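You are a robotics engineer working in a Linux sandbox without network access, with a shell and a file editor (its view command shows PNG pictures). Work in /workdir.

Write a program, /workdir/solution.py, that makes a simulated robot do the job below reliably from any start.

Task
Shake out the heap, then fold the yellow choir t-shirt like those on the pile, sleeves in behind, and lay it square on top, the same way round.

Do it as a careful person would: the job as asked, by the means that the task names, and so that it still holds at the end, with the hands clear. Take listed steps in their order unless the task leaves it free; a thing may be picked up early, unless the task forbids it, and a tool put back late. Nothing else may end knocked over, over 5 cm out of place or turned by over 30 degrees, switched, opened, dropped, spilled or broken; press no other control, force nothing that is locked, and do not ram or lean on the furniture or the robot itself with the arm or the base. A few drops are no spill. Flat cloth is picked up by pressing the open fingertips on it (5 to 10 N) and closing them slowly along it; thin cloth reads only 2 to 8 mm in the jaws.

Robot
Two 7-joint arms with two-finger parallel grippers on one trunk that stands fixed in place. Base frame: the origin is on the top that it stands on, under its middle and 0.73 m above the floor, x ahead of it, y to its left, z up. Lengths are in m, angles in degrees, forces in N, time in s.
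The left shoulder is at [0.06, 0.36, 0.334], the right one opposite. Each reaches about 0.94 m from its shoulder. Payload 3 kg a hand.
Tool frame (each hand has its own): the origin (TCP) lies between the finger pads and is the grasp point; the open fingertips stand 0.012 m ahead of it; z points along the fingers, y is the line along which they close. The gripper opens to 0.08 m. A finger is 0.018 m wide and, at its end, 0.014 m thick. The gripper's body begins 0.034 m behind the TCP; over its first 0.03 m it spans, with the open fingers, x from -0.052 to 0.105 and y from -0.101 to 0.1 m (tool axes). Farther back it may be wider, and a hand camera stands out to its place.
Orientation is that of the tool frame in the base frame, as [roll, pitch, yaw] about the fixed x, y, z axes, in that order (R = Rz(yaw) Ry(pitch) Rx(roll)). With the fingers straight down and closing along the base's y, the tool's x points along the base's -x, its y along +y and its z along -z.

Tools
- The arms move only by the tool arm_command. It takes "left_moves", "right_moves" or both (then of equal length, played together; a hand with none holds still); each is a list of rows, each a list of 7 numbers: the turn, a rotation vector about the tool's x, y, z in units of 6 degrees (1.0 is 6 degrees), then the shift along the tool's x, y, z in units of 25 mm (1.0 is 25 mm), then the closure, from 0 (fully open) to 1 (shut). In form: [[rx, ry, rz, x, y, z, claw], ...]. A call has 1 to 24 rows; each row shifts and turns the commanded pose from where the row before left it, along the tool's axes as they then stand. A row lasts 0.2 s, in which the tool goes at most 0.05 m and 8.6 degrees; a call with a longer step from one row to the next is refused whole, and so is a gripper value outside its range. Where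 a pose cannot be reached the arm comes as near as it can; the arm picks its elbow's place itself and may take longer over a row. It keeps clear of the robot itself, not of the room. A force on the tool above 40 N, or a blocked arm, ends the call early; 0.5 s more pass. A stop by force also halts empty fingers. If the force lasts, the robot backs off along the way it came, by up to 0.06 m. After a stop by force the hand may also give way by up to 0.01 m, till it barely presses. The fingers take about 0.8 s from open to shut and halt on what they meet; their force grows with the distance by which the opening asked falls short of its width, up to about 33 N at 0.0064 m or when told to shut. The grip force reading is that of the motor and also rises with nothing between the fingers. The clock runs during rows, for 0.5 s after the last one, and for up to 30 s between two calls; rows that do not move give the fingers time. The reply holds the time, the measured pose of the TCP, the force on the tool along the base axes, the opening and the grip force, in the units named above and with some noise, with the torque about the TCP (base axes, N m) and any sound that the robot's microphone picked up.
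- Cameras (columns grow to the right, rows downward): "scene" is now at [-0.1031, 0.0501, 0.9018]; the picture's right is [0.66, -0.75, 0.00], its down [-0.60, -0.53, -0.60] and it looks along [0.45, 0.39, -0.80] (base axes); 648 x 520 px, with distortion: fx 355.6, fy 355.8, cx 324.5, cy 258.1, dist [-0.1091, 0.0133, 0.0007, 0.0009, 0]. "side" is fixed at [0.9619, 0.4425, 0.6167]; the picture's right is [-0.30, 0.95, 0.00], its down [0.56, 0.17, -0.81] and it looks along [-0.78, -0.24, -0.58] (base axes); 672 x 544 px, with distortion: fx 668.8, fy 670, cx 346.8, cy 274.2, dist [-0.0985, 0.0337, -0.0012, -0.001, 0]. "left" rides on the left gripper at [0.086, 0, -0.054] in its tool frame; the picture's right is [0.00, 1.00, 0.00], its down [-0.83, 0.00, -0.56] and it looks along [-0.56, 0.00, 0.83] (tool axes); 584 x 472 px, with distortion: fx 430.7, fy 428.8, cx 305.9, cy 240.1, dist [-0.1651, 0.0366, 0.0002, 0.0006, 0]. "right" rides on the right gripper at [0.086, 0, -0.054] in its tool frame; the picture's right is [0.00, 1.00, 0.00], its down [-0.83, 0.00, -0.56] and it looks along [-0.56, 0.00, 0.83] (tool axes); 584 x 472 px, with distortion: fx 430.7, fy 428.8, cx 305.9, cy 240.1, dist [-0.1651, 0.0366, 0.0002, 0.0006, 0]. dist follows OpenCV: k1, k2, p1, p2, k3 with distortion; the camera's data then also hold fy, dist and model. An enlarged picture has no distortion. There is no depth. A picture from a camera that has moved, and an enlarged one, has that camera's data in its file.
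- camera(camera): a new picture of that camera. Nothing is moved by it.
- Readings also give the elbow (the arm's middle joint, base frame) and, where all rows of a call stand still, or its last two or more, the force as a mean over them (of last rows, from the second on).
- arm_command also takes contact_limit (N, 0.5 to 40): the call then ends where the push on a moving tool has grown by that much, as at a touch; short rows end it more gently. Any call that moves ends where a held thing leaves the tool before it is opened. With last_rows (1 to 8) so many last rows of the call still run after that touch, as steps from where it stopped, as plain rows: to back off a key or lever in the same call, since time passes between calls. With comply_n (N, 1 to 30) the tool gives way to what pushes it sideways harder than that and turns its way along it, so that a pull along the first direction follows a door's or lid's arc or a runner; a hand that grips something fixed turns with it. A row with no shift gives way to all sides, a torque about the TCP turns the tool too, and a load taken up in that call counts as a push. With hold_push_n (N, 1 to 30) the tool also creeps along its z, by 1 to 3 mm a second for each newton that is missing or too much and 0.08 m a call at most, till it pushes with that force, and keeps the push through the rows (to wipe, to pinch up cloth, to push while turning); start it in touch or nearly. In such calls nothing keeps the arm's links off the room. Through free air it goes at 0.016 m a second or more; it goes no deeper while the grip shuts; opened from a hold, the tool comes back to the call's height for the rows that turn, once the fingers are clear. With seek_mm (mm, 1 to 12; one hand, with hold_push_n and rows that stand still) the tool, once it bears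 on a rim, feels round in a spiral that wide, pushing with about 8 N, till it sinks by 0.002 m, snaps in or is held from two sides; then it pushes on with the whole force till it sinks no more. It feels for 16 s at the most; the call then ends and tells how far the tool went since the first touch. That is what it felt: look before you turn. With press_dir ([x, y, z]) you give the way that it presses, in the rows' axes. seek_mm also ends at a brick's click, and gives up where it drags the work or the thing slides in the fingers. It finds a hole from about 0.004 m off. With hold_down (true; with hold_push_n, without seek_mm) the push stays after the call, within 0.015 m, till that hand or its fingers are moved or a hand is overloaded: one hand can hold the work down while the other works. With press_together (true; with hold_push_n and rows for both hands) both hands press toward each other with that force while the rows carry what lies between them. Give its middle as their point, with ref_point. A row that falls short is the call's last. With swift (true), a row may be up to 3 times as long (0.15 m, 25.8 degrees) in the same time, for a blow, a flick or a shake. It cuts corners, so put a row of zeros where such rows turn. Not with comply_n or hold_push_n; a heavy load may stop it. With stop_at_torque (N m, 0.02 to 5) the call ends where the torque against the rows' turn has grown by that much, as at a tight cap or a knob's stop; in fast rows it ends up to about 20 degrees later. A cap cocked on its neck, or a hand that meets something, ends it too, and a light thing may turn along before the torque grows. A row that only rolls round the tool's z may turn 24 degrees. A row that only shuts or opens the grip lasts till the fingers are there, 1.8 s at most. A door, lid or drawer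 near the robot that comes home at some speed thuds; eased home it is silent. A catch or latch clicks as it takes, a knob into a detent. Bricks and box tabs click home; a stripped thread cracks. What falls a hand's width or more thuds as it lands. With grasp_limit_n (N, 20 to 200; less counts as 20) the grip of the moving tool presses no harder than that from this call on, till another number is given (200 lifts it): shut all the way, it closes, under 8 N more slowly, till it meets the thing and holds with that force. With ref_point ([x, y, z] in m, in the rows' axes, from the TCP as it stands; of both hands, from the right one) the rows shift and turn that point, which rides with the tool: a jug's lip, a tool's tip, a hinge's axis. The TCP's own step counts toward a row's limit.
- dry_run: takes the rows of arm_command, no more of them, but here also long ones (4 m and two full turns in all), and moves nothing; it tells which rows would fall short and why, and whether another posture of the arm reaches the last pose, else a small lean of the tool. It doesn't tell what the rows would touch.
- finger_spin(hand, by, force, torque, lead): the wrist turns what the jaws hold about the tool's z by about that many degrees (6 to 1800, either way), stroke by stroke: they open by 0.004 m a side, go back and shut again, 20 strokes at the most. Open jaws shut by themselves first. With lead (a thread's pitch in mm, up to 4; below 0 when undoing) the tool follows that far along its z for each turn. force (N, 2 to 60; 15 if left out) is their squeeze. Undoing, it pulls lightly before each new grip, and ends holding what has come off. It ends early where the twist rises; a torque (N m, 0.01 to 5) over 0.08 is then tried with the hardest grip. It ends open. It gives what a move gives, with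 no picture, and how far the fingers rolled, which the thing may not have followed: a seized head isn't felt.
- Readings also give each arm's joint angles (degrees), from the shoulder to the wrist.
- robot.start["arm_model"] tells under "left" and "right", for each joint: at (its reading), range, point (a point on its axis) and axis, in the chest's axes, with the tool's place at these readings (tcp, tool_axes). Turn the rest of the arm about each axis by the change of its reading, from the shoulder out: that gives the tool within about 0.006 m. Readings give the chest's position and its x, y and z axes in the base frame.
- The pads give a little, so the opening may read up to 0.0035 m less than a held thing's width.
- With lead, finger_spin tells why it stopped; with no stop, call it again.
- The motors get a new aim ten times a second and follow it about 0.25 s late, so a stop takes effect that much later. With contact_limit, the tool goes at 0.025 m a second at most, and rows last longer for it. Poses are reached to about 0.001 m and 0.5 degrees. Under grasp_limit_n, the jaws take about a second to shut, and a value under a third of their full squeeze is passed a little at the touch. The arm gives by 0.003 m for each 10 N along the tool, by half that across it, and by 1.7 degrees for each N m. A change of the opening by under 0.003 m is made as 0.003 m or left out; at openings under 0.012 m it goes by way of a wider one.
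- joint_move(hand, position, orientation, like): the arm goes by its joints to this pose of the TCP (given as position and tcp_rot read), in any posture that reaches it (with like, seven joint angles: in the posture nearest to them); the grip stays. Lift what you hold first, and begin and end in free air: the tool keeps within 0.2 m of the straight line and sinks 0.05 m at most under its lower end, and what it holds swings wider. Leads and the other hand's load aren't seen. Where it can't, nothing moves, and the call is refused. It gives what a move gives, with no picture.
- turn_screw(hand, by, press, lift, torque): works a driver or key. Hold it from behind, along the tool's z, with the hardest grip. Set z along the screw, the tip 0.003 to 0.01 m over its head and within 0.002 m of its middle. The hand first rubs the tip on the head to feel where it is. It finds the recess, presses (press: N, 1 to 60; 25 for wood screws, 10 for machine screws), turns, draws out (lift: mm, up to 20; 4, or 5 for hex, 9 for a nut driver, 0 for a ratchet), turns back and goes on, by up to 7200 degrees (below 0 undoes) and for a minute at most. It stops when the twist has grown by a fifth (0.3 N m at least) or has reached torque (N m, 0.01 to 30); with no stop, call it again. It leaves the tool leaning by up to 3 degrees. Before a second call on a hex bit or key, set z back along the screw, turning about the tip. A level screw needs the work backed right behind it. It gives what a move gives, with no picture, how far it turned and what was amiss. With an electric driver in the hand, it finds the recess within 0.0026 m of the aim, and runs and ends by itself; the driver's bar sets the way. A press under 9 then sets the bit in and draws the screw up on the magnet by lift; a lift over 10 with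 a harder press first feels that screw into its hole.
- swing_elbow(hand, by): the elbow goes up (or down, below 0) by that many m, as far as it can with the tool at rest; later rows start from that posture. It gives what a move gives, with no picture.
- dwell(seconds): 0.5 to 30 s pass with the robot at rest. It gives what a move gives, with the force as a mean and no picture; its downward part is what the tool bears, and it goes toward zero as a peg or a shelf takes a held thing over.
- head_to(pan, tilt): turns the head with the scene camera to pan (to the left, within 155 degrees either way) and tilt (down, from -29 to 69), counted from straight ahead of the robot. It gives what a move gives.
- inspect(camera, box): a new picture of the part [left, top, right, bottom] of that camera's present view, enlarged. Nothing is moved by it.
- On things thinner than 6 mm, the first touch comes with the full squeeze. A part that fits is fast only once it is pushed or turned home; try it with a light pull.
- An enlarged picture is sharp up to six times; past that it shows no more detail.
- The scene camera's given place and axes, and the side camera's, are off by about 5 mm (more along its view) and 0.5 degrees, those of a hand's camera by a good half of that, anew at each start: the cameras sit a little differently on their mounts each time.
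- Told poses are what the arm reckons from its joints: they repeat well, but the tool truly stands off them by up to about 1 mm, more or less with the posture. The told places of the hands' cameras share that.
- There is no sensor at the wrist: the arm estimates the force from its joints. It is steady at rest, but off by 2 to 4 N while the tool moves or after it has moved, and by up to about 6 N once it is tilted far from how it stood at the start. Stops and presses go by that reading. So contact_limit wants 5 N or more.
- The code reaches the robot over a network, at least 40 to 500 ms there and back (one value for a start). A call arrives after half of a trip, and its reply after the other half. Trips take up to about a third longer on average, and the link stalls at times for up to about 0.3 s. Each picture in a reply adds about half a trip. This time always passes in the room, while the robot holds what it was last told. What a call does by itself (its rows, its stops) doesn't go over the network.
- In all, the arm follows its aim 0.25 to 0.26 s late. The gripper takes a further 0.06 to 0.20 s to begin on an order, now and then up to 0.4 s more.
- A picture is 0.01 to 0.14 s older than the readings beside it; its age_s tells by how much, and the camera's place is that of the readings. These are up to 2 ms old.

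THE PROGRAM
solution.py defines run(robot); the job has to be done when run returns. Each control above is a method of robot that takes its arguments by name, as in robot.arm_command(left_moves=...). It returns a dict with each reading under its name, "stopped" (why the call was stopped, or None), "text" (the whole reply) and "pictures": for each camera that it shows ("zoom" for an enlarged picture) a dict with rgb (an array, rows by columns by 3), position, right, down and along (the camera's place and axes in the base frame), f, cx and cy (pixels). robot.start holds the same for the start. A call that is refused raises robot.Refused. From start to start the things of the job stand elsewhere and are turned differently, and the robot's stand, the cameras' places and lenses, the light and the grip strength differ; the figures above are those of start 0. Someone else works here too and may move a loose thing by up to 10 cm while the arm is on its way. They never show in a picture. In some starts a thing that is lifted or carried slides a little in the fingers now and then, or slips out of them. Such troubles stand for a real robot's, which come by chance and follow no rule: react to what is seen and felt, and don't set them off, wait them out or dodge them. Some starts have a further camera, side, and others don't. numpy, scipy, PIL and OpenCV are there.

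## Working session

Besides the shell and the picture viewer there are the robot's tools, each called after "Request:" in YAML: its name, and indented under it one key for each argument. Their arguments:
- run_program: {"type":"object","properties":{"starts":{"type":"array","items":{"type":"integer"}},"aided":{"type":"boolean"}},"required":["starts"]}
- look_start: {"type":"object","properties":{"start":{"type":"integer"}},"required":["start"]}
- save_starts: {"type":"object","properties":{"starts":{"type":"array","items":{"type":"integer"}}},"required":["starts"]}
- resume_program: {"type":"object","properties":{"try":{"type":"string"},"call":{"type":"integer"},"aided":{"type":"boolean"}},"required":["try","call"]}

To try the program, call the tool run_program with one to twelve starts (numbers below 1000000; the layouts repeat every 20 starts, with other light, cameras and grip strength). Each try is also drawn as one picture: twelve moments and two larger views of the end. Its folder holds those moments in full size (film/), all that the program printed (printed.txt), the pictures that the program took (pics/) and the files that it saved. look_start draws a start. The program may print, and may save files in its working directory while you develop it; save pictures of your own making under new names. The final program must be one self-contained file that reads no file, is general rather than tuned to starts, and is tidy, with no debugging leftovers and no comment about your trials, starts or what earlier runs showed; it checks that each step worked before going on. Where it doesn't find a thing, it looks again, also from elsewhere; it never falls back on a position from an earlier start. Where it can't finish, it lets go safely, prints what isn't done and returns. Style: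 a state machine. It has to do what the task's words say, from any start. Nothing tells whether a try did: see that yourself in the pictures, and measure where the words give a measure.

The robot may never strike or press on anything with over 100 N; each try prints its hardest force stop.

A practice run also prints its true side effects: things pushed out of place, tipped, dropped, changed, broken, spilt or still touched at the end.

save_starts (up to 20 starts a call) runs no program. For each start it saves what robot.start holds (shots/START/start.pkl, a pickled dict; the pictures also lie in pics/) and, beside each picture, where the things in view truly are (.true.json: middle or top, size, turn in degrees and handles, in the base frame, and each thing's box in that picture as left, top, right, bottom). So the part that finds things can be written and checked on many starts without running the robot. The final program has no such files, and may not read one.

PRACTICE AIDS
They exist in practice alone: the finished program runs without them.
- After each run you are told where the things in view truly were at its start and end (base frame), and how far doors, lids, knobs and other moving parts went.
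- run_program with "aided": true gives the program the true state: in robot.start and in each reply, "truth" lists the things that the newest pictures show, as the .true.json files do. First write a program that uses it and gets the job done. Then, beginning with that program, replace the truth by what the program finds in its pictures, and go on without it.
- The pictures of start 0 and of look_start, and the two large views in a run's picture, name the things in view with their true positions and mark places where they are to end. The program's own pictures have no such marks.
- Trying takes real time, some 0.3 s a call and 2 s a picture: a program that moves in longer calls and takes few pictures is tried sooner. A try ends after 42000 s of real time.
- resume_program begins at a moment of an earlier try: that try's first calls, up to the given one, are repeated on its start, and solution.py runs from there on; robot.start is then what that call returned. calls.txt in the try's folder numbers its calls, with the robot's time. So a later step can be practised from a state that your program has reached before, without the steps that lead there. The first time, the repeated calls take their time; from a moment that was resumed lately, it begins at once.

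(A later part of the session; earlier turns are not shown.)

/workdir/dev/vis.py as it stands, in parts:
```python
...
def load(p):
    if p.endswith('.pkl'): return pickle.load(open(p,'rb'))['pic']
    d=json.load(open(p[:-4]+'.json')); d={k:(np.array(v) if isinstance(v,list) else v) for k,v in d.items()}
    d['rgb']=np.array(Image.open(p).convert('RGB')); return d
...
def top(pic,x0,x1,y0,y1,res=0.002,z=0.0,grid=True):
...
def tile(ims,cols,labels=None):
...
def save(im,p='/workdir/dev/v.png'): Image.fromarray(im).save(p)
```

Request:
run_program:
  starts: [0,2,3,6,1,8]
  aided: true

```text
start 0: the program ran to its end; ended at 76 s after 32 calls; force stops 0; side effects: none; picture: runs/004_start0/film.png
truly, at the start (base frame, m): yellow choir t-shirt middle [0.422, 0.481, 0.03], its own corners (two of the hem, then the upper outer ends) [[0.432, 0.512, 0.002], [0.444, 0.454, 0.002], [0.433, 0.37, 0.001], [0.373, 0.517, 0.001]], the middle of its top edge [0.415, 0.463, 0.052], 20% lying open; folded choir t-shirt middle [0.306, 0.203, 0.037], turned 95.0 degrees; folded choir t-shirt middle [0.303, 0.199, 0.016], turned 93.0 degrees; shirt board middle [0.307, 0.202, 0.003], turned 94.0 degrees
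truly, at the end (base frame, m): yellow choir t-shirt middle [0.379, -0.179, 0.014], its own corners (two of the hem, then the upper outer ends) [[0.302, -0.337, 0.002], [0.368, -0.283, 0.002], [0.37, -0.037, 0.001], [0.552, -0.175, 0.007]], the middle of its top edge [0.373, -0.016, 0.002], 38% lying open; folded choir t-shirt middle [0.306, 0.203, 0.037], turned 95.0 degrees; folded choir t-shirt middle [0.303, 0.199, 0.016], turned 93.0 degrees; shirt board middle [0.307, 0.202, 0.003], turned 94.0 degrees

start 2: the program ran to its end; ended at 30 s after 13 calls; force stops 1, the hardest at 70 N; side effects: choir tee is still touched; picture: runs/004_start2/film.png
truly, at the start (base frame, m): yellow choir t-shirt middle [0.428, 0.459, 0.03], its own corners (two of the hem, then the upper outer ends) [[0.418, 0.428, 0.002], [0.406, 0.486, 0.002], [0.417, 0.57, 0.001], [0.477, 0.423, 0.001]], the middle of its top edge [0.435, 0.477, 0.052], 19% lying open; folded choir t-shirt middle [0.319, 0.236, 0.037], turned 85.0 degrees; folded choir t-shirt middle [0.318, 0.239, 0.016], turned 84.0 degrees; shirt board middle [0.32, 0.235, 0.003], turned 84.0 degrees
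truly, at the end (base frame, m): yellow choir t-shirt middle [0.404, -0.026, 0.047], its own corners (two of the hem, then the upper outer ends) [[0.452, -0.235, 0.009], [0.401, -0.177, 0.002], [0.421, 0.061, 0.001], [0.435, 0.001, 0.003]], the middle of its top edge [0.407, 0.072, 0.163], 30% lying open; folded choir t-shirt middle [0.319, 0.236, 0.037], turned 85.0 degrees; folded choir t-shirt middle [0.318, 0.239, 0.016], turned 84.0 degrees; shirt board middle [0.32, 0.235, 0.003], turned 84.0 degrees
STOPPED stopped in row 2 (right hand): the force on the tool passed its limit at 70 N (the readings are from after the stop); the commanded pose is now the measured one

start 3: the program ran to its end; ended at 29 s after 13 calls; force stops 1, the hardest at 64 N; side effects: choir tee is still touched; picture: runs/004_start3/film.png
truly, at the start (base frame, m): yellow choir t-shirt middle [0.42, 0.464, 0.033], its own corners (two of the hem, then the upper outer ends) [[0.485, 0.467, 0.002], [0.429, 0.469, 0.001], [0.392, 0.562, 0.001], [0.477, 0.387, 0.006]], the middle of its top edge [0.338, 0.47, 0.002], 20% lying open; folded choir t-shirt middle [0.376, 0.177, 0.037], turned 94.0 degrees; folded choir t-shirt middle [0.372, 0.174, 0.016], turned 92.0 degrees; shirt board middle [0.376, 0.176, 0.003], turned 93.0 degrees
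truly, at the end (base frame, m): yellow choir t-shirt middle [0.398, 0.014, 0.073], its own corners (two of the hem, then the upper outer ends) [[0.446, 0.053, 0.019], [0.408, 0.038, 0.072], [0.369, 0.022, 0.001], [0.459, -0.094, 0.006]], the middle of its top edge [0.398, -0.072, 0.002], 19% lying open; folded choir t-shirt middle [0.376, 0.177, 0.037], turned 94.0 degrees; folded choir t-shirt middle [0.372, 0.174, 0.016], turned 92.0 degrees; shirt board middle [0.376, 0.176, 0.003], turned 93.0 degrees
STOPPED stopped in row 2 (right hand): the force on the tool passed its limit at 64 N (the readings are from after the stop); the commanded pose is now the measured one

start 6: the program ran to its end; ended at 42 s after 15 calls; force stops 0; side effects: none; picture: runs/004_start6/film.png
truly, at the start (base frame, m): yellow choir t-shirt middle [0.43, 0.476, 0.033], its own corners (two of the hem, then the upper outer ends) [[0.365, 0.473, 0.002], [0.42, 0.471, 0.001], [0.458, 0.378, 0.001], [0.373, 0.554, 0.006]], the middle of its top edge [0.512, 0.47, 0.002], 20% lying open; folded choir t-shirt middle [0.359, 0.227, 0.037], turned 100.0 degrees; folded choir t-shirt middle [0.356, 0.22, 0.016], turned 98.0 degrees; shirt board middle [0.359, 0.226, 0.003], turned 99.0 degrees
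truly, at the end (base frame, m): yellow choir t-shirt middle [0.431, 0.042, 0.031], its own corners (two of the hem, then the upper outer ends) [[0.381, 0.047, 0.004], [0.41, 0.065, 0.012], [0.44, -0.002, 0.028], [0.394, 0.059, 0.007]], the middle of its top edge [0.46, -0.001, 0.001], 17% lying open; folded choir t-shirt middle [0.359, 0.227, 0.037], turned 100.0 degrees; folded choir t-shirt middle [0.356, 0.22, 0.016], turned 98.0 degrees; shirt board middle [0.359, 0.226, 0.003], turned 99.0 degrees
STOPPED stopped in row 9 (right hand): the held thing left the tool; the commanded pose is now the measured one

start 1: the program ran to its end; ended at 71 s after 32 calls; force stops 0; side effects: none; picture: runs/004_start1/film.png
truly, at the start (base frame, m): yellow choir t-shirt middle [0.422, 0.481, 0.03], its own corners (two of the hem, then the upper outer ends) [[0.432, 0.512, 0.002], [0.444, 0.454, 0.002], [0.433, 0.37, 0.001], [0.373, 0.517, 0.001]], the middle of its top edge [0.415, 0.463, 0.052], 20% lying open; folded choir t-shirt middle [0.349, 0.22, 0.037], turned 98.0 degrees; folded choir t-shirt middle [0.346, 0.213, 0.016], turned 96.0 degrees; shirt board middle [0.349, 0.218, 0.003], turned 97.0 degrees
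truly, at the end (base frame, m): yellow choir t-shirt middle [0.396, -0.177, 0.013], its own corners (two of the hem, then the upper outer ends) [[0.369, -0.405, 0.008], [0.384, -0.382, 0.032], [0.453, -0.059, 0.009], [0.533, -0.114, 0.006]], the middle of its top edge [0.367, 0.011, 0.005], 34% lying open; folded choir t-shirt middle [0.349, 0.22, 0.037], turned 98.0 degrees; folded choir t-shirt middle [0.346, 0.213, 0.016], turned 96.0 degrees; shirt board middle [0.349, 0.218, 0.003], turned 97.0 degrees

start 8: the program ran to its end; ended at 62 s after 32 calls; force stops 1, the hardest at 62 N; side effects: none; picture: runs/004_start8/film.png
truly, at the start (base frame, m): yellow choir t-shirt middle [0.42, 0.464, 0.033], its own corners (two of the hem, then the upper outer ends) [[0.485, 0.467, 0.002], [0.429, 0.469, 0.001], [0.392, 0.562, 0.001], [0.477, 0.387, 0.006]], the middle of its top edge [0.338, 0.47, 0.002], 20% lying open; folded choir t-shirt middle [0.335, 0.221, 0.037], turned 98.0 degrees; folded choir t-shirt middle [0.332, 0.214, 0.016], turned 97.0 degrees; shirt board middle [0.336, 0.22, 0.003], turned 98.0 degrees
truly, at the end (base frame, m): yellow choir t-shirt middle [0.408, -0.163, 0.01], its own corners (two of the hem, then the upper outer ends) [[0.506, -0.077, 0.006], [0.358, 0.05, 0.002], [0.558, -0.063, -0.025], [0.362, -0.336, 0.003]], the middle of its top edge [0.478, -0.301, 0.004], 47% lying open; folded choir t-shirt middle [0.335, 0.221, 0.037], turned 98.0 degrees; folded choir t-shirt middle [0.332, 0.214, 0.016], turned 97.0 degrees; shirt board middle [0.336, 0.22, 0.003], turned 98.0 degrees
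STOPPED stopped in row 2 (right hand): the force on the tool passed its limit at 62 N (the readings are from after the stop); the commanded pose is now the measured one
```

```bash
cd /workdir; for s in 0 2 6 1 8; do echo "== $s"; cut -c1-230 runs/004_start$s/log.txt | grep -v own; done
```

```text
== 0
{'mode': 'push', 'open': 0.05, 'pair': 'sleeve'}
[G1] t=8.4 real=92 stop=None | l p=[0.4221, 0.4812, 0.0584] F=[2.0, 0.6, 0.3] gap=0.0041 ex=0.2002 | r p=[0.4509, -0.4202, 0.3006] F=[1.5, 1.1, 0.0] gap=0.0551 ex=-0.002
[shaken] t=14.1 real=280 stop=None | l p=[0.3995, -0.1703, 0.679] F=[2.1, -0.1, 1.5] gap=0.0038 ex=0.0767 | r p=[0.4509, -0.4203, 0.3006] F=[1.6, 0.9, 1.3] gap=0.0551 ex=-0.002
hang 0.356
[laid] t=18.5 real=400 stop=None | l p=[0.4005, 0.1017, 0.2137] F=[2.7, -0.3, -0.1] gap=0.0038 ex=0.0419 | r p=[0.4191, -0.4201, 0.1995] F=[0.5, 0.2, 0.6] gap=0.0551 ex=0.029
tip [0.428, -0.077] [0.024, -1.0]
[touch] t=23.6 real=569 stop=None | l p=[0.4005, 0.1017, 0.2137] F=[2.9, -1.3, -1.0] gap=0.0038 ex=0.0418 | r p=[0.4282, -0.0575, 0.0197] F=[-0.4, 0.4, 9.4] gap=0.0489 ex=0.2239
[pinched] t=31.4 real=830 stop=None | l p=[0.4006, 0.1017, 0.2137] F=[2.9, -1.3, -1.0] gap=0.0038 ex=0.0418 | r p=[0.4276, -0.0566, 0.0209] F=[-0.7, 0.6, 6.7] gap=0.0073 ex=0.223
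[lifted] t=32.5 real=859 stop=None | l p=[0.4006, 0.1016, 0.2136] F=[2.0, -0.9, -0.9] gap=0.0038 ex=0.0418 | r p=[0.4267, -0.057, 0.0965] F=[0.1, 0.8, -3.0] gap=0.007 ex=0.178
[shaken] t=39.3 real=1091 stop=None | l p=[0.4199, 0.3001, 0.3001] F=[0.6, -1.3, 0.5] gap=0.0575 ex=-0.035 | r p=[0.4217, -0.1489, 0.7403] F=[0.2, 0.2, -0.9] gap=0.0035 ex=0.0231
hang 0.436
[laid] t=43.9 real=1216 stop=None | l p=[0.4192, 0.25, 0.2498] F=[2.6, -0.3, 0.9] gap=0.0575 ex=-0.0021 | r p=[0.4481, -0.3758, 0.1963] F=[-0.7, 0.3, -1.0] gap=0.0032 ex=0.0459
tip [0.464, -0.061] [0.034, 0.999]
[touch] t=49.5 real=1328 stop=None | l p=[0.4639, -0.0815, 0.0167] F=[2.1, -1.2, 1.9] gap=0.0486 ex=0.3009 | r p=[0.4483, -0.3755, 0.1966] F=[-0.6, 0.6, -1.5] gap=0.0032 ex=0.0459
[pinched] t=58.0 real=1495 stop=None | l p=[0.4644, -0.0819, 0.0146] F=[1.9, -1.3, 5.8] gap=0.0059 ex=0.3008 | r p=[0.4483, -0.3755, 0.1966] F=[-0.7, 0.7, -1.2] gap=0.0032 ex=0.0459
[lifted] t=59.2 real=1519 stop=None | l p=[0.4641, -0.0807, 0.0963] F=[0.7, 0.0, -0.2] gap=0.0057 ex=0.2721 | r p=[0.4483, -0.3754, 0.1966] F=[-0.5, 0.8, -1.3] gap=0.0032 ex=0.0459
[spread] t=62.5 real=1586 stop=None | l p=[0.5507, 0.0727, 0.4509] F=[1.5, -4.4, 0.5] gap=0.0043 ex=0.138 | r p=[0.5505, -0.3126, 0.4507] F=[0.3, 3.0, -0.3] gap=0.0032 ex=0.0719
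[shaken] t=65.2 real=1648 stop=None | l p=[0.5498, 0.0725, 0.4507] F=[1.2, -3.8, -0.2] gap=0.0043 ex=0.137 | r p=[0.5509, -0.3125, 0.45] F=[-1.4, 3.0, -1.0] gap=0.0032 ex=0.0721
[dragged] t=69.9 real=1764 stop=None | l p=[0.3605, 0.0724, 0.0995] F=[1.5, -1.0, 1.7] gap=0.0043 ex=0.1672 | r p=[0.3606, -0.3146, 0.1003] F=[0.7, 4.3, 0.5] gap=0.0032 ex=0.0989
held {'left': 2, 'right': 0}
[end] t=75.2 real=1849 stop=None | l p=[0.3972, 0.3005, 0.3004] F=[1.6, -0.6, 1.8] gap=0.0564 ex=-0.0621 | r p=[0.4201, -0.5506, 0.2993] F=[0.5, 2.3, -1.9] gap=0.0564 ex=0.0139
== 2
{'mode': 'pos', 'open': 0.05, 'z': 0.011, 'n': 6, 'pair': 'sleeve'}
[G1] t=11.7 real=244 stop=None | l p=[0.4276, 0.4586, 0.0574] F=[1.5, 0.9, 1.5] gap=0.0057 ex=0.198 | r p=[0.4499, -0.4197, 0.3002] F=[0.5, 0.3, 1.4] gap=0.0556 ex=-0.004
[shaken] t=17.1 real=374 stop=None | l p=[0.3998, -0.1705, 0.6798] F=[-0.2, 0.9, -0.9] gap=0.0055 ex=0.069 | r p=[0.4502, -0.4194, 0.3003] F=[1.6, -0.3, 1.0] gap=0.0556 ex=-0.004
hang 0.412
[laid] t=22.0 real=469 stop=None | l p=[0.4021, 0.0773, 0.1728] F=[1.7, 1.3, -1.8] gap=0.0041 ex=0.0901 | r p=[0.4192, -0.4208, 0.2] F=[0.2, -0.5, 0.9] gap=0.0556 ex=0.0279
tip [0.406, -0.223] [0.079, -0.997]
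[touch] t=26.9 real=599 stop=None | l p=[0.4021, 0.0773, 0.1728] F=[2.1, 1.4, -2.2] gap=0.0041 ex=0.0901 | r p=[0.4049, -0.2017, 0.0156] F=[-3.8, 0.0, 38.3] gap=0.05 ex=0.219
[pinched] t=27.9 real=632 stop=stopped in row 2 (right hand): the force on the tool passed its limit at 70 N (the readings are from after the stop); the commanded pose is now the measured one | l p=[0.4021, 0.0773, 0.1728] F=[2.7,
[lifted] t=29.5 real=667 stop=None | l p=[0.4021, 0.0773, 0.1728] F=[1.5, 1.6, -0.2] gap=0.0041 ex=0.0901 | r p=[0.403, -0.2031, 0.099] F=[1.6, 0.2, -1.4] gap=0.0 ex=0.1429
missed
== 6
{'mode': 'push', 'open': 0.03, 'pair': 'hem'}
[G1] t=11.7 real=264 stop=None | l p=[0.4306, 0.4755, 0.058] F=[-0.6, -0.7, 0.5] gap=0.0068 ex=0.1948 | r p=[0.451, -0.4199, 0.3003] F=[1.1, -0.3, 0.0] gap=0.0559 ex=-0.002
[shaken] t=17.2 real=418 stop=None | l p=[0.4004, -0.1676, 0.6814] F=[-0.6, -0.5, -2.0] gap=0.0068 ex=0.0509 | r p=[0.4509, -0.4191, 0.3006] F=[0.3, 0.4, 0.4] gap=0.0559 ex=-0.002
hang 0.332
[laid] t=22.3 real=564 stop=None | l p=[0.3993, 0.0795, 0.2001] F=[0.2, -2.0, 0.0] gap=0.0068 ex=0.1581 | r p=[0.4207, -0.4213, 0.1998] F=[1.2, 1.1, -1.1] gap=0.0559 ex=0.029
tip [0.455, -0.032] [0.374, -0.927]
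[touch] t=28.7 real=752 stop=None | l p=[0.3993, 0.0796, 0.2001] F=[0.8, -1.1, -0.2] gap=0.0068 ex=0.158 | r p=[0.4481, -0.0149, 0.0176] F=[-1.5, 0.7, 3.5] gap=0.0289 ex=0.2789
[pinched] t=36.2 real=1018 stop=None | l p=[0.3993, 0.0796, 0.2001] F=[0.6, -0.8, -0.1] gap=0.0068 ex=0.158 | r p=[0.4483, -0.0146, 0.0168] F=[-0.2, -0.6, 7.4] gap=0.0068 ex=0.28
[lifted] t=37.3 real=1074 stop=None | l p=[0.3992, 0.0795, 0.2001] F=[0.2, -0.5, -0.5] gap=0.0068 ex=0.158 | r p=[0.4469, -0.0142, 0.097] F=[0.0, 0.6, -0.2] gap=0.0065 ex=0.2353
[shaken] t=42.1 real=1223 stop=None | l p=[0.4208, 0.0495, 0.1991] F=[-0.2, -0.1, 0.1] gap=0.0635 ex=0.168 | r p=[0.4186, -0.1985, 0.4332] F=[-0.1, 0.0, 0.5] gap=0.0 ex=-0.044
lost
== 1
{'mode': 'pos', 'open': 0.07, 'z': 0.011, 'n': 6, 'pair': 'hem'}
[G1] t=8.5 real=110 stop=None | l p=[0.4211, 0.4804, 0.0579] F=[0.1, 0.7, 0.4] gap=0.0041 ex=0.1958 | r p=[0.4492, -0.4198, 0.3004] F=[-0.5, 0.8, 0.7] gap=0.0551 ex=-0.0041
[shaken] t=14.3 real=292 stop=None | l p=[0.4022, -0.168, 0.6822] F=[-2.3, 0.6, -1.8] gap=0.0041 ex=0.0689 | r p=[0.4493, -0.4195, 0.3001] F=[0.4, -1.3, 0.6] gap=0.0551 ex=-0.004
hang 0.38
[laid] t=18.9 real=412 stop=None | l p=[0.4004, 0.1216, 0.2268] F=[-0.7, -0.1, -0.4] gap=0.0041 ex=0.01 | r p=[0.4197, -0.4205, 0.2] F=[0.6, 0.5, 1.7] gap=0.0551 ex=0.0292
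tip [0.366, -0.103] [-0.427, -0.904]
[touch] t=23.6 real=577 stop=None | l p=[0.4005, 0.1209, 0.2273] F=[-0.8, 0.0, -0.1] gap=0.0041 ex=0.01 | r p=[0.3754, -0.0844, 0.0134] F=[-0.8, 0.6, 8.8] gap=0.0688 ex=0.204
[pinched] t=26.6 real=687 stop=None | l p=[0.4006, 0.1208, 0.2273] F=[-0.8, 0.0, 0.0] gap=0.0041 ex=0.01 | r p=[0.3759, -0.084, 0.0136] F=[3.0, 0.1, 14.2] gap=0.0081 ex=0.204
[lifted] t=27.7 real=733 stop=None | l p=[0.4005, 0.1207, 0.2272] F=[-1.1, 0.1, -1.4] gap=0.0041 ex=0.01 | r p=[0.3727, -0.0854, 0.0947] F=[0.4, 0.6, -0.3] gap=0.0078 ex=0.149
[shaken] t=34.7 real=922 stop=None | l p=[0.419, 0.3001, 0.3001] F=[0.0, 1.0, -0.4] gap=0.0573 ex=-0.041 | r p=[0.4204, -0.1515, 0.7396] F=[-0.6, -0.1, 0.4] gap=0.0078 ex=0.0277
hang 0.424
[laid] t=39.3 real=1099 stop=None | l p=[0.4196, 0.25, 0.2501] F=[0.2, 0.2, -0.3] gap=0.0573 ex=-0.0108 | r p=[0.4496, -0.3655, 0.1912] F=[-0.4, 1.1, 0.6] gap=0.0074 ex=0.0518
tip [0.483, -0.053] [0.294, 0.956]
[touch] t=45.0 real=1271 stop=None | l p=[0.4777, -0.0721, 0.0137] F=[-1.0, 1.8, 7.7] gap=0.0684 ex=0.3231 | r p=[0.4494, -0.3648, 0.1909] F=[-0.2, 0.6, 0.4] gap=0.0074 ex=0.0519
[pinched] t=52.9 real=1445 stop=None | l p=[0.4774, -0.0734, 0.0134] F=[-2.4, 0.0, 11.3] gap=0.0044 ex=0.323 | r p=[0.4494, -0.3648, 0.1909] F=[-0.2, 0.5, 0.3] gap=0.0074 ex=0.0519
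[lifted] t=54.0 real=1471 stop=None | l p=[0.4766, -0.0709, 0.0948] F=[-0.2, -0.9, -1.4] gap=0.0041 ex=0.2939 | r p=[0.4495, -0.3647, 0.1908] F=[-0.3, 0.4, 0.3] gap=0.0074 ex=0.0519
[spread] t=57.4 real=1549 stop=None | l p=[0.5494, 0.0666, 0.45] F=[-0.3, -1.2, -1.1] gap=0.0041 ex=0.1409 | r p=[0.5507, -0.3076, 0.4505] F=[0.0, 0.3, -1.0] gap=0.0074 ex=0.0749
[shaken] t=60.2 real=1615 stop=None | l p=[0.5487, 0.0672, 0.45] F=[-0.3, -0.2, -0.6] gap=0.0041 ex=0.139 | r p=[0.5503, -0.3082, 0.4508] F=[-0.5, 0.6, 0.7] gap=0.0074 ex=0.073
[dragged] t=65.0 real=1743 stop=None | l p=[0.3588, 0.0662, 0.1006] F=[0.8, -1.0, -0.4] gap=0.0041 ex=0.181 | r p=[0.3598, -0.3082, 0.0994] F=[-0.3, 0.2, -0.3] gap=0.0074 ex=0.1021
held {'left': 2, 'right': 1}
[end] t=70.1 real=1844 stop=None | l p=[0.4003, 0.3013, 0.2991] F=[-0.2, -1.0, -0.7] gap=0.0562 ex=-0.061 | r p=[0.4188, -0.5486, 0.3008] F=[0.0, -1.1, -0.4] gap=0.0555 ex=-0.01
== 8
{'mode': 'pos', 'open': 0.04, 'z': 0.012, 'n': 2, 'pair': 'hem'}
[G1] t=11.7 real=274 stop=None | l p=[0.42, 0.4645, 0.0584] F=[-0.7, -1.0, -0.2] gap=0.0073 ex=0.192 | r p=[0.4499, -0.4205, 0.2993] F=[-0.3, -0.6, 0.3] gap=0.0551 ex=-0.0019
[shaken] t=16.9 real=429 stop=None | l p=[0.3999, -0.1714, 0.6787] F=[-1.5, -0.9, -0.6] gap=0.0069 ex=0.0601 | r p=[0.4499, -0.4201, 0.2994] F=[-1.0, -2.0, -0.4] gap=0.0551 ex=-0.0021
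hang 0.308
[laid] t=20.9 real=551 stop=None | l p=[0.3998, 0.0572, 0.1844] F=[-0.1, -1.5, -1.5] gap=0.0069 ex=0.0692 | r p=[0.4206, -0.4198, 0.2007] F=[0.6, -0.3, -0.5] gap=0.0551 ex=0.03
tip [0.402, -0.101] [0.014, -1.0]
[touch] t=25.3 real=693 stop=None | l p=[0.3999, 0.0572, 0.1847] F=[-0.1, -1.0, -1.8] gap=0.0069 ex=0.0692 | r p=[0.4028, -0.08, 0.0176] F=[-2.2, -4.5, 13.6] gap=0.0396 ex=0.216
[pinched] t=27.4 real=762 stop=stopped in row 2 (right hand): the force on the tool passed its limit at 62 N (the readings are from after the stop); the commanded pose is now the measured one | l p=[0.3999, 0.0571, 0.1847] F=[-1.0
[lifted] t=28.6 real=794 stop=None | l p=[0.3998, 0.0569, 0.1846] F=[0.4, -0.1, -2.1] gap=0.0069 ex=0.0692 | r p=[0.4013, -0.0806, 0.0981] F=[-0.5, -1.6, -0.7] gap=0.0059 ex=0.1629
[shaken] t=34.9 real=958 stop=None | l p=[0.4199, 0.3006, 0.3004] F=[0.0, -1.9, -1.1] gap=0.0571 ex=-0.041 | r p=[0.42, -0.1506, 0.7401] F=[0.5, -2.2, 0.3] gap=0.0036 ex=0.0178
hang 0.464
[laid] t=39.1 real=1094 stop=None | l p=[0.4198, 0.2501, 0.2502] F=[-0.2, -0.8, -2.3] gap=0.0571 ex=-0.0179 | r p=[0.4483, -0.3944, 0.2091] F=[-0.7, -0.5, -0.1] gap=0.0036 ex=0.0339
tip [0.484, -0.041] [0.307, 0.952]
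[touch] t=44.1 real=1234 stop=None | l p=[0.4777, -0.061, 0.0147] F=[-0.9, -0.3, 2.0] gap=0.0389 ex=0.3389 | r p=[0.4483, -0.3944, 0.2092] F=[-0.7, -0.5, -0.1] gap=0.0036 ex=0.0339
[pinched] t=46.3 real=1286 stop=None | l p=[0.4781, -0.0608, 0.0143] F=[-0.8, 0.5, 11.4] gap=0.005 ex=0.3389 | r p=[0.4483, -0.3943, 0.2092] F=[-0.7, -0.5, -0.1] gap=0.0036 ex=0.0339
[lifted] t=47.3 real=1308 stop=None | l p=[0.4773, -0.0593, 0.094] F=[-0.4, -0.4, -2.7] gap=0.0043 ex=0.314 | r p=[0.4484, -0.3943, 0.2091] F=[0.2, -1.5, -0.1] gap=0.0036 ex=0.0339
[spread] t=50.2 real=1370 stop=None | l p=[0.5498, 0.084, 0.4525] F=[-0.5, -0.6, -1.2] gap=0.0043 ex=0.129 | r p=[0.5503, -0.3272, 0.4502] F=[1.4, -0.6, -0.2] gap=0.0036 ex=0.07
[shaken] t=52.5 real=1410 stop=None | l p=[0.5497, 0.0854, 0.4523] F=[-0.2, -1.7, -2.6] gap=0.0043 ex=0.127 | r p=[0.5495, -0.3268, 0.4504] F=[0.2, -0.6, -0.5] gap=0.0036 ex=0.069
[dragged] t=56.8 real=1488 stop=None | l p=[0.3588, 0.0873, 0.1005] F=[1.3, -0.4, -0.3] gap=0.0043 ex=0.2041 | r p=[0.3592, -0.3257, 0.0993] F=[1.5, -0.2, 0.2] gap=0.0036 ex=0.0981
held {'left': 1, 'right': 3}
[end] t=62.3 real=1564 stop=None | l p=[0.3997, 0.3005, 0.2999] F=[-0.9, -2.1, -1.6] gap=0.0558 ex=0.015 | r p=[0.4207, -0.5496, 0.3008] F=[-0.8, -1.9, 0.1] gap=0.0558 ex=0.0069
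```

```bash
cd /workdir/dev; python3 -c "
from vis import *
import os
ims=[];lab=[]
for s in (0,1,8):
    R=f'../runs/004_start{s}/'
    for t in ('h0','l0','h1','l1','d1','d3'):
        im=load(R+t+'.pkl')['rgb']
        if t[0]=='h' or t=='d1': im=im[0:400,170:570] if t!='d1' else im[0:400,170:570]
        else: im=cv2.resize(im,(498,400),interpolation=cv2.INTER_AREA)[:,49:449]
        ims.append(cv2.resize(im,(330,330),interpolation=cv2.INTER_AREA)); lab.append(f'{s} {t}')
save(tile(ims,6,lab))
"
```

```text
(no output)
```

View /workdir/dev/v.png

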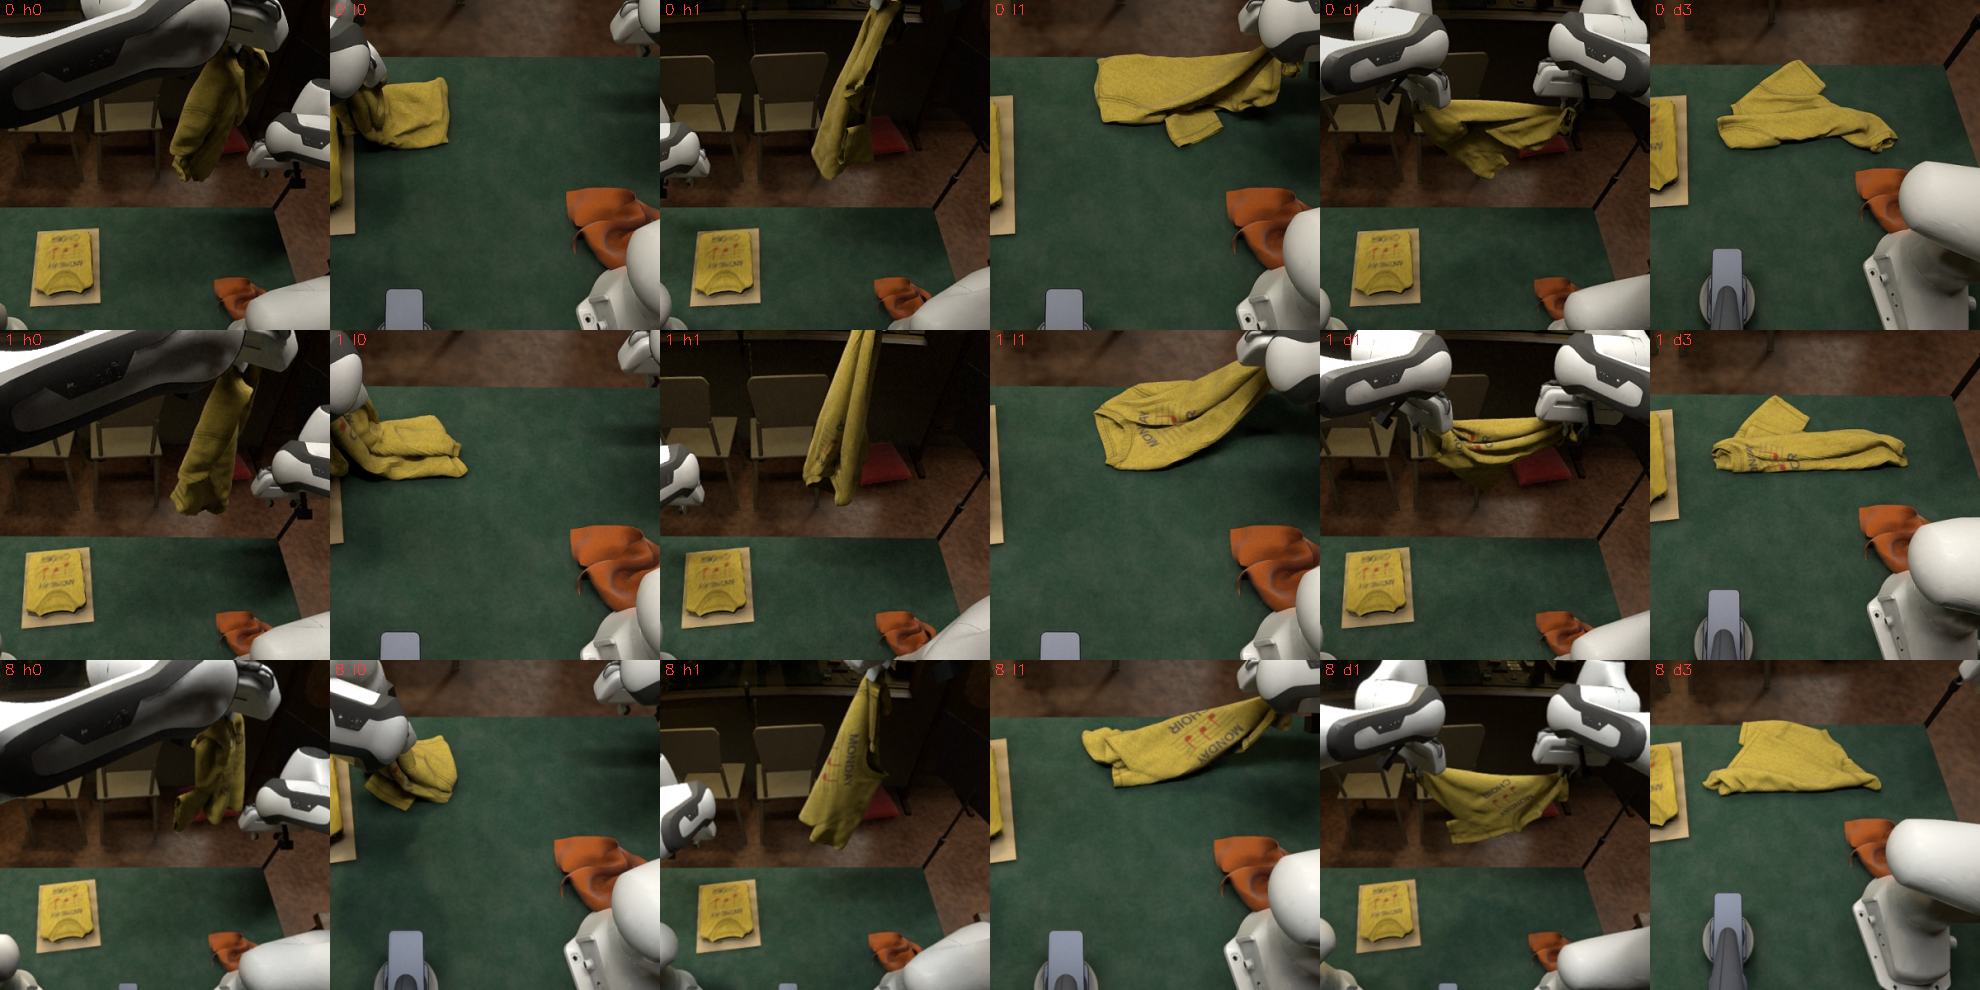

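```bash
cd /workdir/dev; for s in 0 1 8; do echo == $s; grep -h own ../runs/004_start$s/log.txt; done; python3 -c "
from vis import *
ims=[];lab=[]
for s,t in ((0,'d3'),(1,'d3'),(8,'d3'),(0,'l1'),(1,'l1'),(8,'l1')):
    D=pickle.load(open(f'../runs/004_start{s}/{t}.pkl','rb'))
    im=top(D['pic'],0.26,0.60,-0.43,0.09,res=0.0008,z=0.003)
    T=[t for t in (D['truth']) if t['name'].startswith('yellow')][0]
    for k,p in enumerate(T['own_corners']+[T['neck']]):
        c=(int((0.09-p[1])/0.0008),int((0.60-p[0])/0.0008)); cv2.circle(im,c,4,(255,0,255),1); cv2.putText(im,'HhSsN'[k],(c[0]+5,c[1]),0,0.5,(255,0,255),1)
    ims.append(im); lab.append(f'{s} {t}')
save(tile(ims,3,lab))
"
```

```text
== 0
h0 own [[0.432, -0.159, 0.287], [0.383, -0.156, 0.376], [0.371, -0.216, 0.537], [0.366, -0.141, 0.459]] neck [0.401, -0.175, 0.67] open 0.1
l0 own [[0.418, -0.062, 0.002], [0.366, -0.032, 0.004], [0.345, 0.051, 0.075], [0.374, 0.08, 0.015]] neck [0.4, 0.103, 0.203] open 0.17
p0 own [[0.431, -0.067, 0.055], [0.402, -0.041, 0.011], [0.355, 0.051, 0.071], [0.377, 0.079, 0.014]] neck [0.4, 0.102, 0.203] open 0.15
h1 own [[0.397, -0.178, 0.685], [0.364, -0.136, 0.618], [0.431, -0.15, 0.351], [0.377, -0.128, 0.409]] neck [0.46, -0.108, 0.351] open 0.1
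l1 own [[0.406, -0.384, 0.147], [0.392, -0.361, 0.077], [0.448, -0.109, 0.001], [0.345, -0.201, 0.008]] neck [0.514, -0.1, 0.005] open 0.32
p1 own [[0.406, -0.383, 0.147], [0.392, -0.357, 0.077], [0.459, -0.11, 0.001], [0.345, -0.202, 0.008]] neck [0.508, -0.094, 0.008] open 0.29
d0 own [[0.502, -0.31, 0.403], [0.509, -0.257, 0.339], [0.536, 0.03, 0.323], [0.522, -0.127, 0.185]] neck [0.558, 0.054, 0.353] open 0.19
d1 own [[0.5, -0.313, 0.404], [0.508, -0.257, 0.333], [0.535, 0.031, 0.321], [0.525, -0.127, 0.182]] neck [0.559, 0.054, 0.353] open 0.19
d2 own [[0.31, -0.311, 0.052], [0.373, -0.261, 0.004], [0.386, 0.022, 0.001], [0.552, -0.142, 0.007]] neck [0.392, 0.053, 0.011] open 0.36
d3 own [[0.302, -0.337, 0.002], [0.368, -0.283, 0.002], [0.37, -0.037, 0.001], [0.552, -0.175, 0.007]] neck [0.373, -0.016, 0.002] open 0.38
== 1
h0 own [[0.416, -0.239, 0.288], [0.449, -0.229, 0.324], [0.448, -0.23, 0.508], [0.366, -0.157, 0.456]] neck [0.405, -0.173, 0.671] open 0.1
l0 own [[0.364, -0.109, 0.016], [0.406, -0.095, 0.025], [0.436, 0.048, 0.04], [0.343, 0.099, 0.022]] neck [0.4, 0.122, 0.215] open 0.2
p0 own [[0.367, -0.115, 0.096], [0.38, -0.077, 0.094], [0.422, 0.027, 0.052], [0.342, 0.098, 0.021]] neck [0.4, 0.121, 0.215] open 0.17
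h1 own [[0.404, -0.175, 0.732], [0.429, -0.146, 0.743], [0.486, -0.145, 0.456], [0.477, -0.156, 0.453]] neck [0.418, -0.1, 0.367] open 0.11
l1 own [[0.421, -0.369, 0.187], [0.459, -0.367, 0.192], [0.49, -0.23, 0.001], [0.465, -0.231, 0.001]] neck [0.43, -0.072, 0.003] open 0.31
p1 own [[0.421, -0.369, 0.187], [0.46, -0.367, 0.192], [0.492, -0.215, 0.001], [0.468, -0.237, 0.001]] neck [0.463, -0.079, 0.066] open 0.26
d0 own [[0.522, -0.312, 0.451], [0.561, -0.31, 0.45], [0.581, -0.047, 0.292], [0.553, -0.111, 0.219]] neck [0.556, 0.056, 0.418] open 0.19
d1 own [[0.522, -0.313, 0.452], [0.56, -0.31, 0.45], [0.579, -0.047, 0.293], [0.572, -0.111, 0.219]] neck [0.555, 0.056, 0.419] open 0.18
d2 own [[0.331, -0.313, 0.1], [0.37, -0.31, 0.099], [0.463, -0.039, 0.008], [0.533, -0.108, 0.006]] neck [0.37, 0.057, 0.069] open 0.27
d3 own [[0.369, -0.405, 0.008], [0.384, -0.382, 0.032], [0.453, -0.059, 0.009], [0.533, -0.114, 0.006]] neck [0.367, 0.011, 0.005] open 0.34
== 8
h0 own [[0.458, -0.179, 0.531], [0.431, -0.206, 0.589], [0.355, -0.121, 0.419], [0.471, -0.203, 0.447]] neck [0.42, -0.202, 0.444] open 0.11
l0 own [[0.445, 0.063, 0.022], [0.411, 0.042, 0.076], [0.324, -0.005, 0.001], [0.472, -0.076, 0.007]] neck [0.403, -0.074, 0.004] open 0.19
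p0 own [[0.444, 0.053, 0.02], [0.412, 0.036, 0.075], [0.326, -0.006, 0.001], [0.431, -0.082, 0.038]] neck [0.396, -0.07, 0.064] open 0.16
h1 own [[0.477, -0.204, 0.392], [0.487, -0.141, 0.258], [0.38, -0.154, 0.325], [0.428, -0.185, 0.679]] neck [0.41, -0.195, 0.567] open 0.12
l1 own [[0.458, -0.212, 0.002], [0.49, -0.047, 0.002], [0.397, -0.115, 0.001], [0.424, -0.41, 0.143]] neck [0.422, -0.336, 0.039] open 0.26
p1 own [[0.46, -0.212, 0.002], [0.485, -0.046, 0.078], [0.397, -0.115, 0.001], [0.424, -0.41, 0.143]] neck [0.421, -0.335, 0.04] open 0.26
d0 own [[0.585, -0.043, 0.241], [0.544, 0.099, 0.433], [0.581, -0.034, 0.168], [0.523, -0.34, 0.386]] neck [0.53, -0.258, 0.28] open 0.18
d1 own [[0.555, -0.044, 0.237], [0.544, 0.1, 0.433], [0.531, -0.033, 0.165], [0.52, -0.341, 0.387]] neck [0.526, -0.263, 0.278] open 0.19
d2 own [[0.512, -0.049, 0.006], [0.352, 0.102, 0.081], [0.555, -0.043, -0.034], [0.345, -0.332, 0.033]] neck [0.459, -0.269, 0.002] open 0.4
d3 own [[0.506, -0.077, 0.006], [0.358, 0.05, 0.002], [0.558, -0.063, -0.025], [0.362, -0.336, 0.003]] neck [0.478, -0.301, 0.004] open 0.47
```

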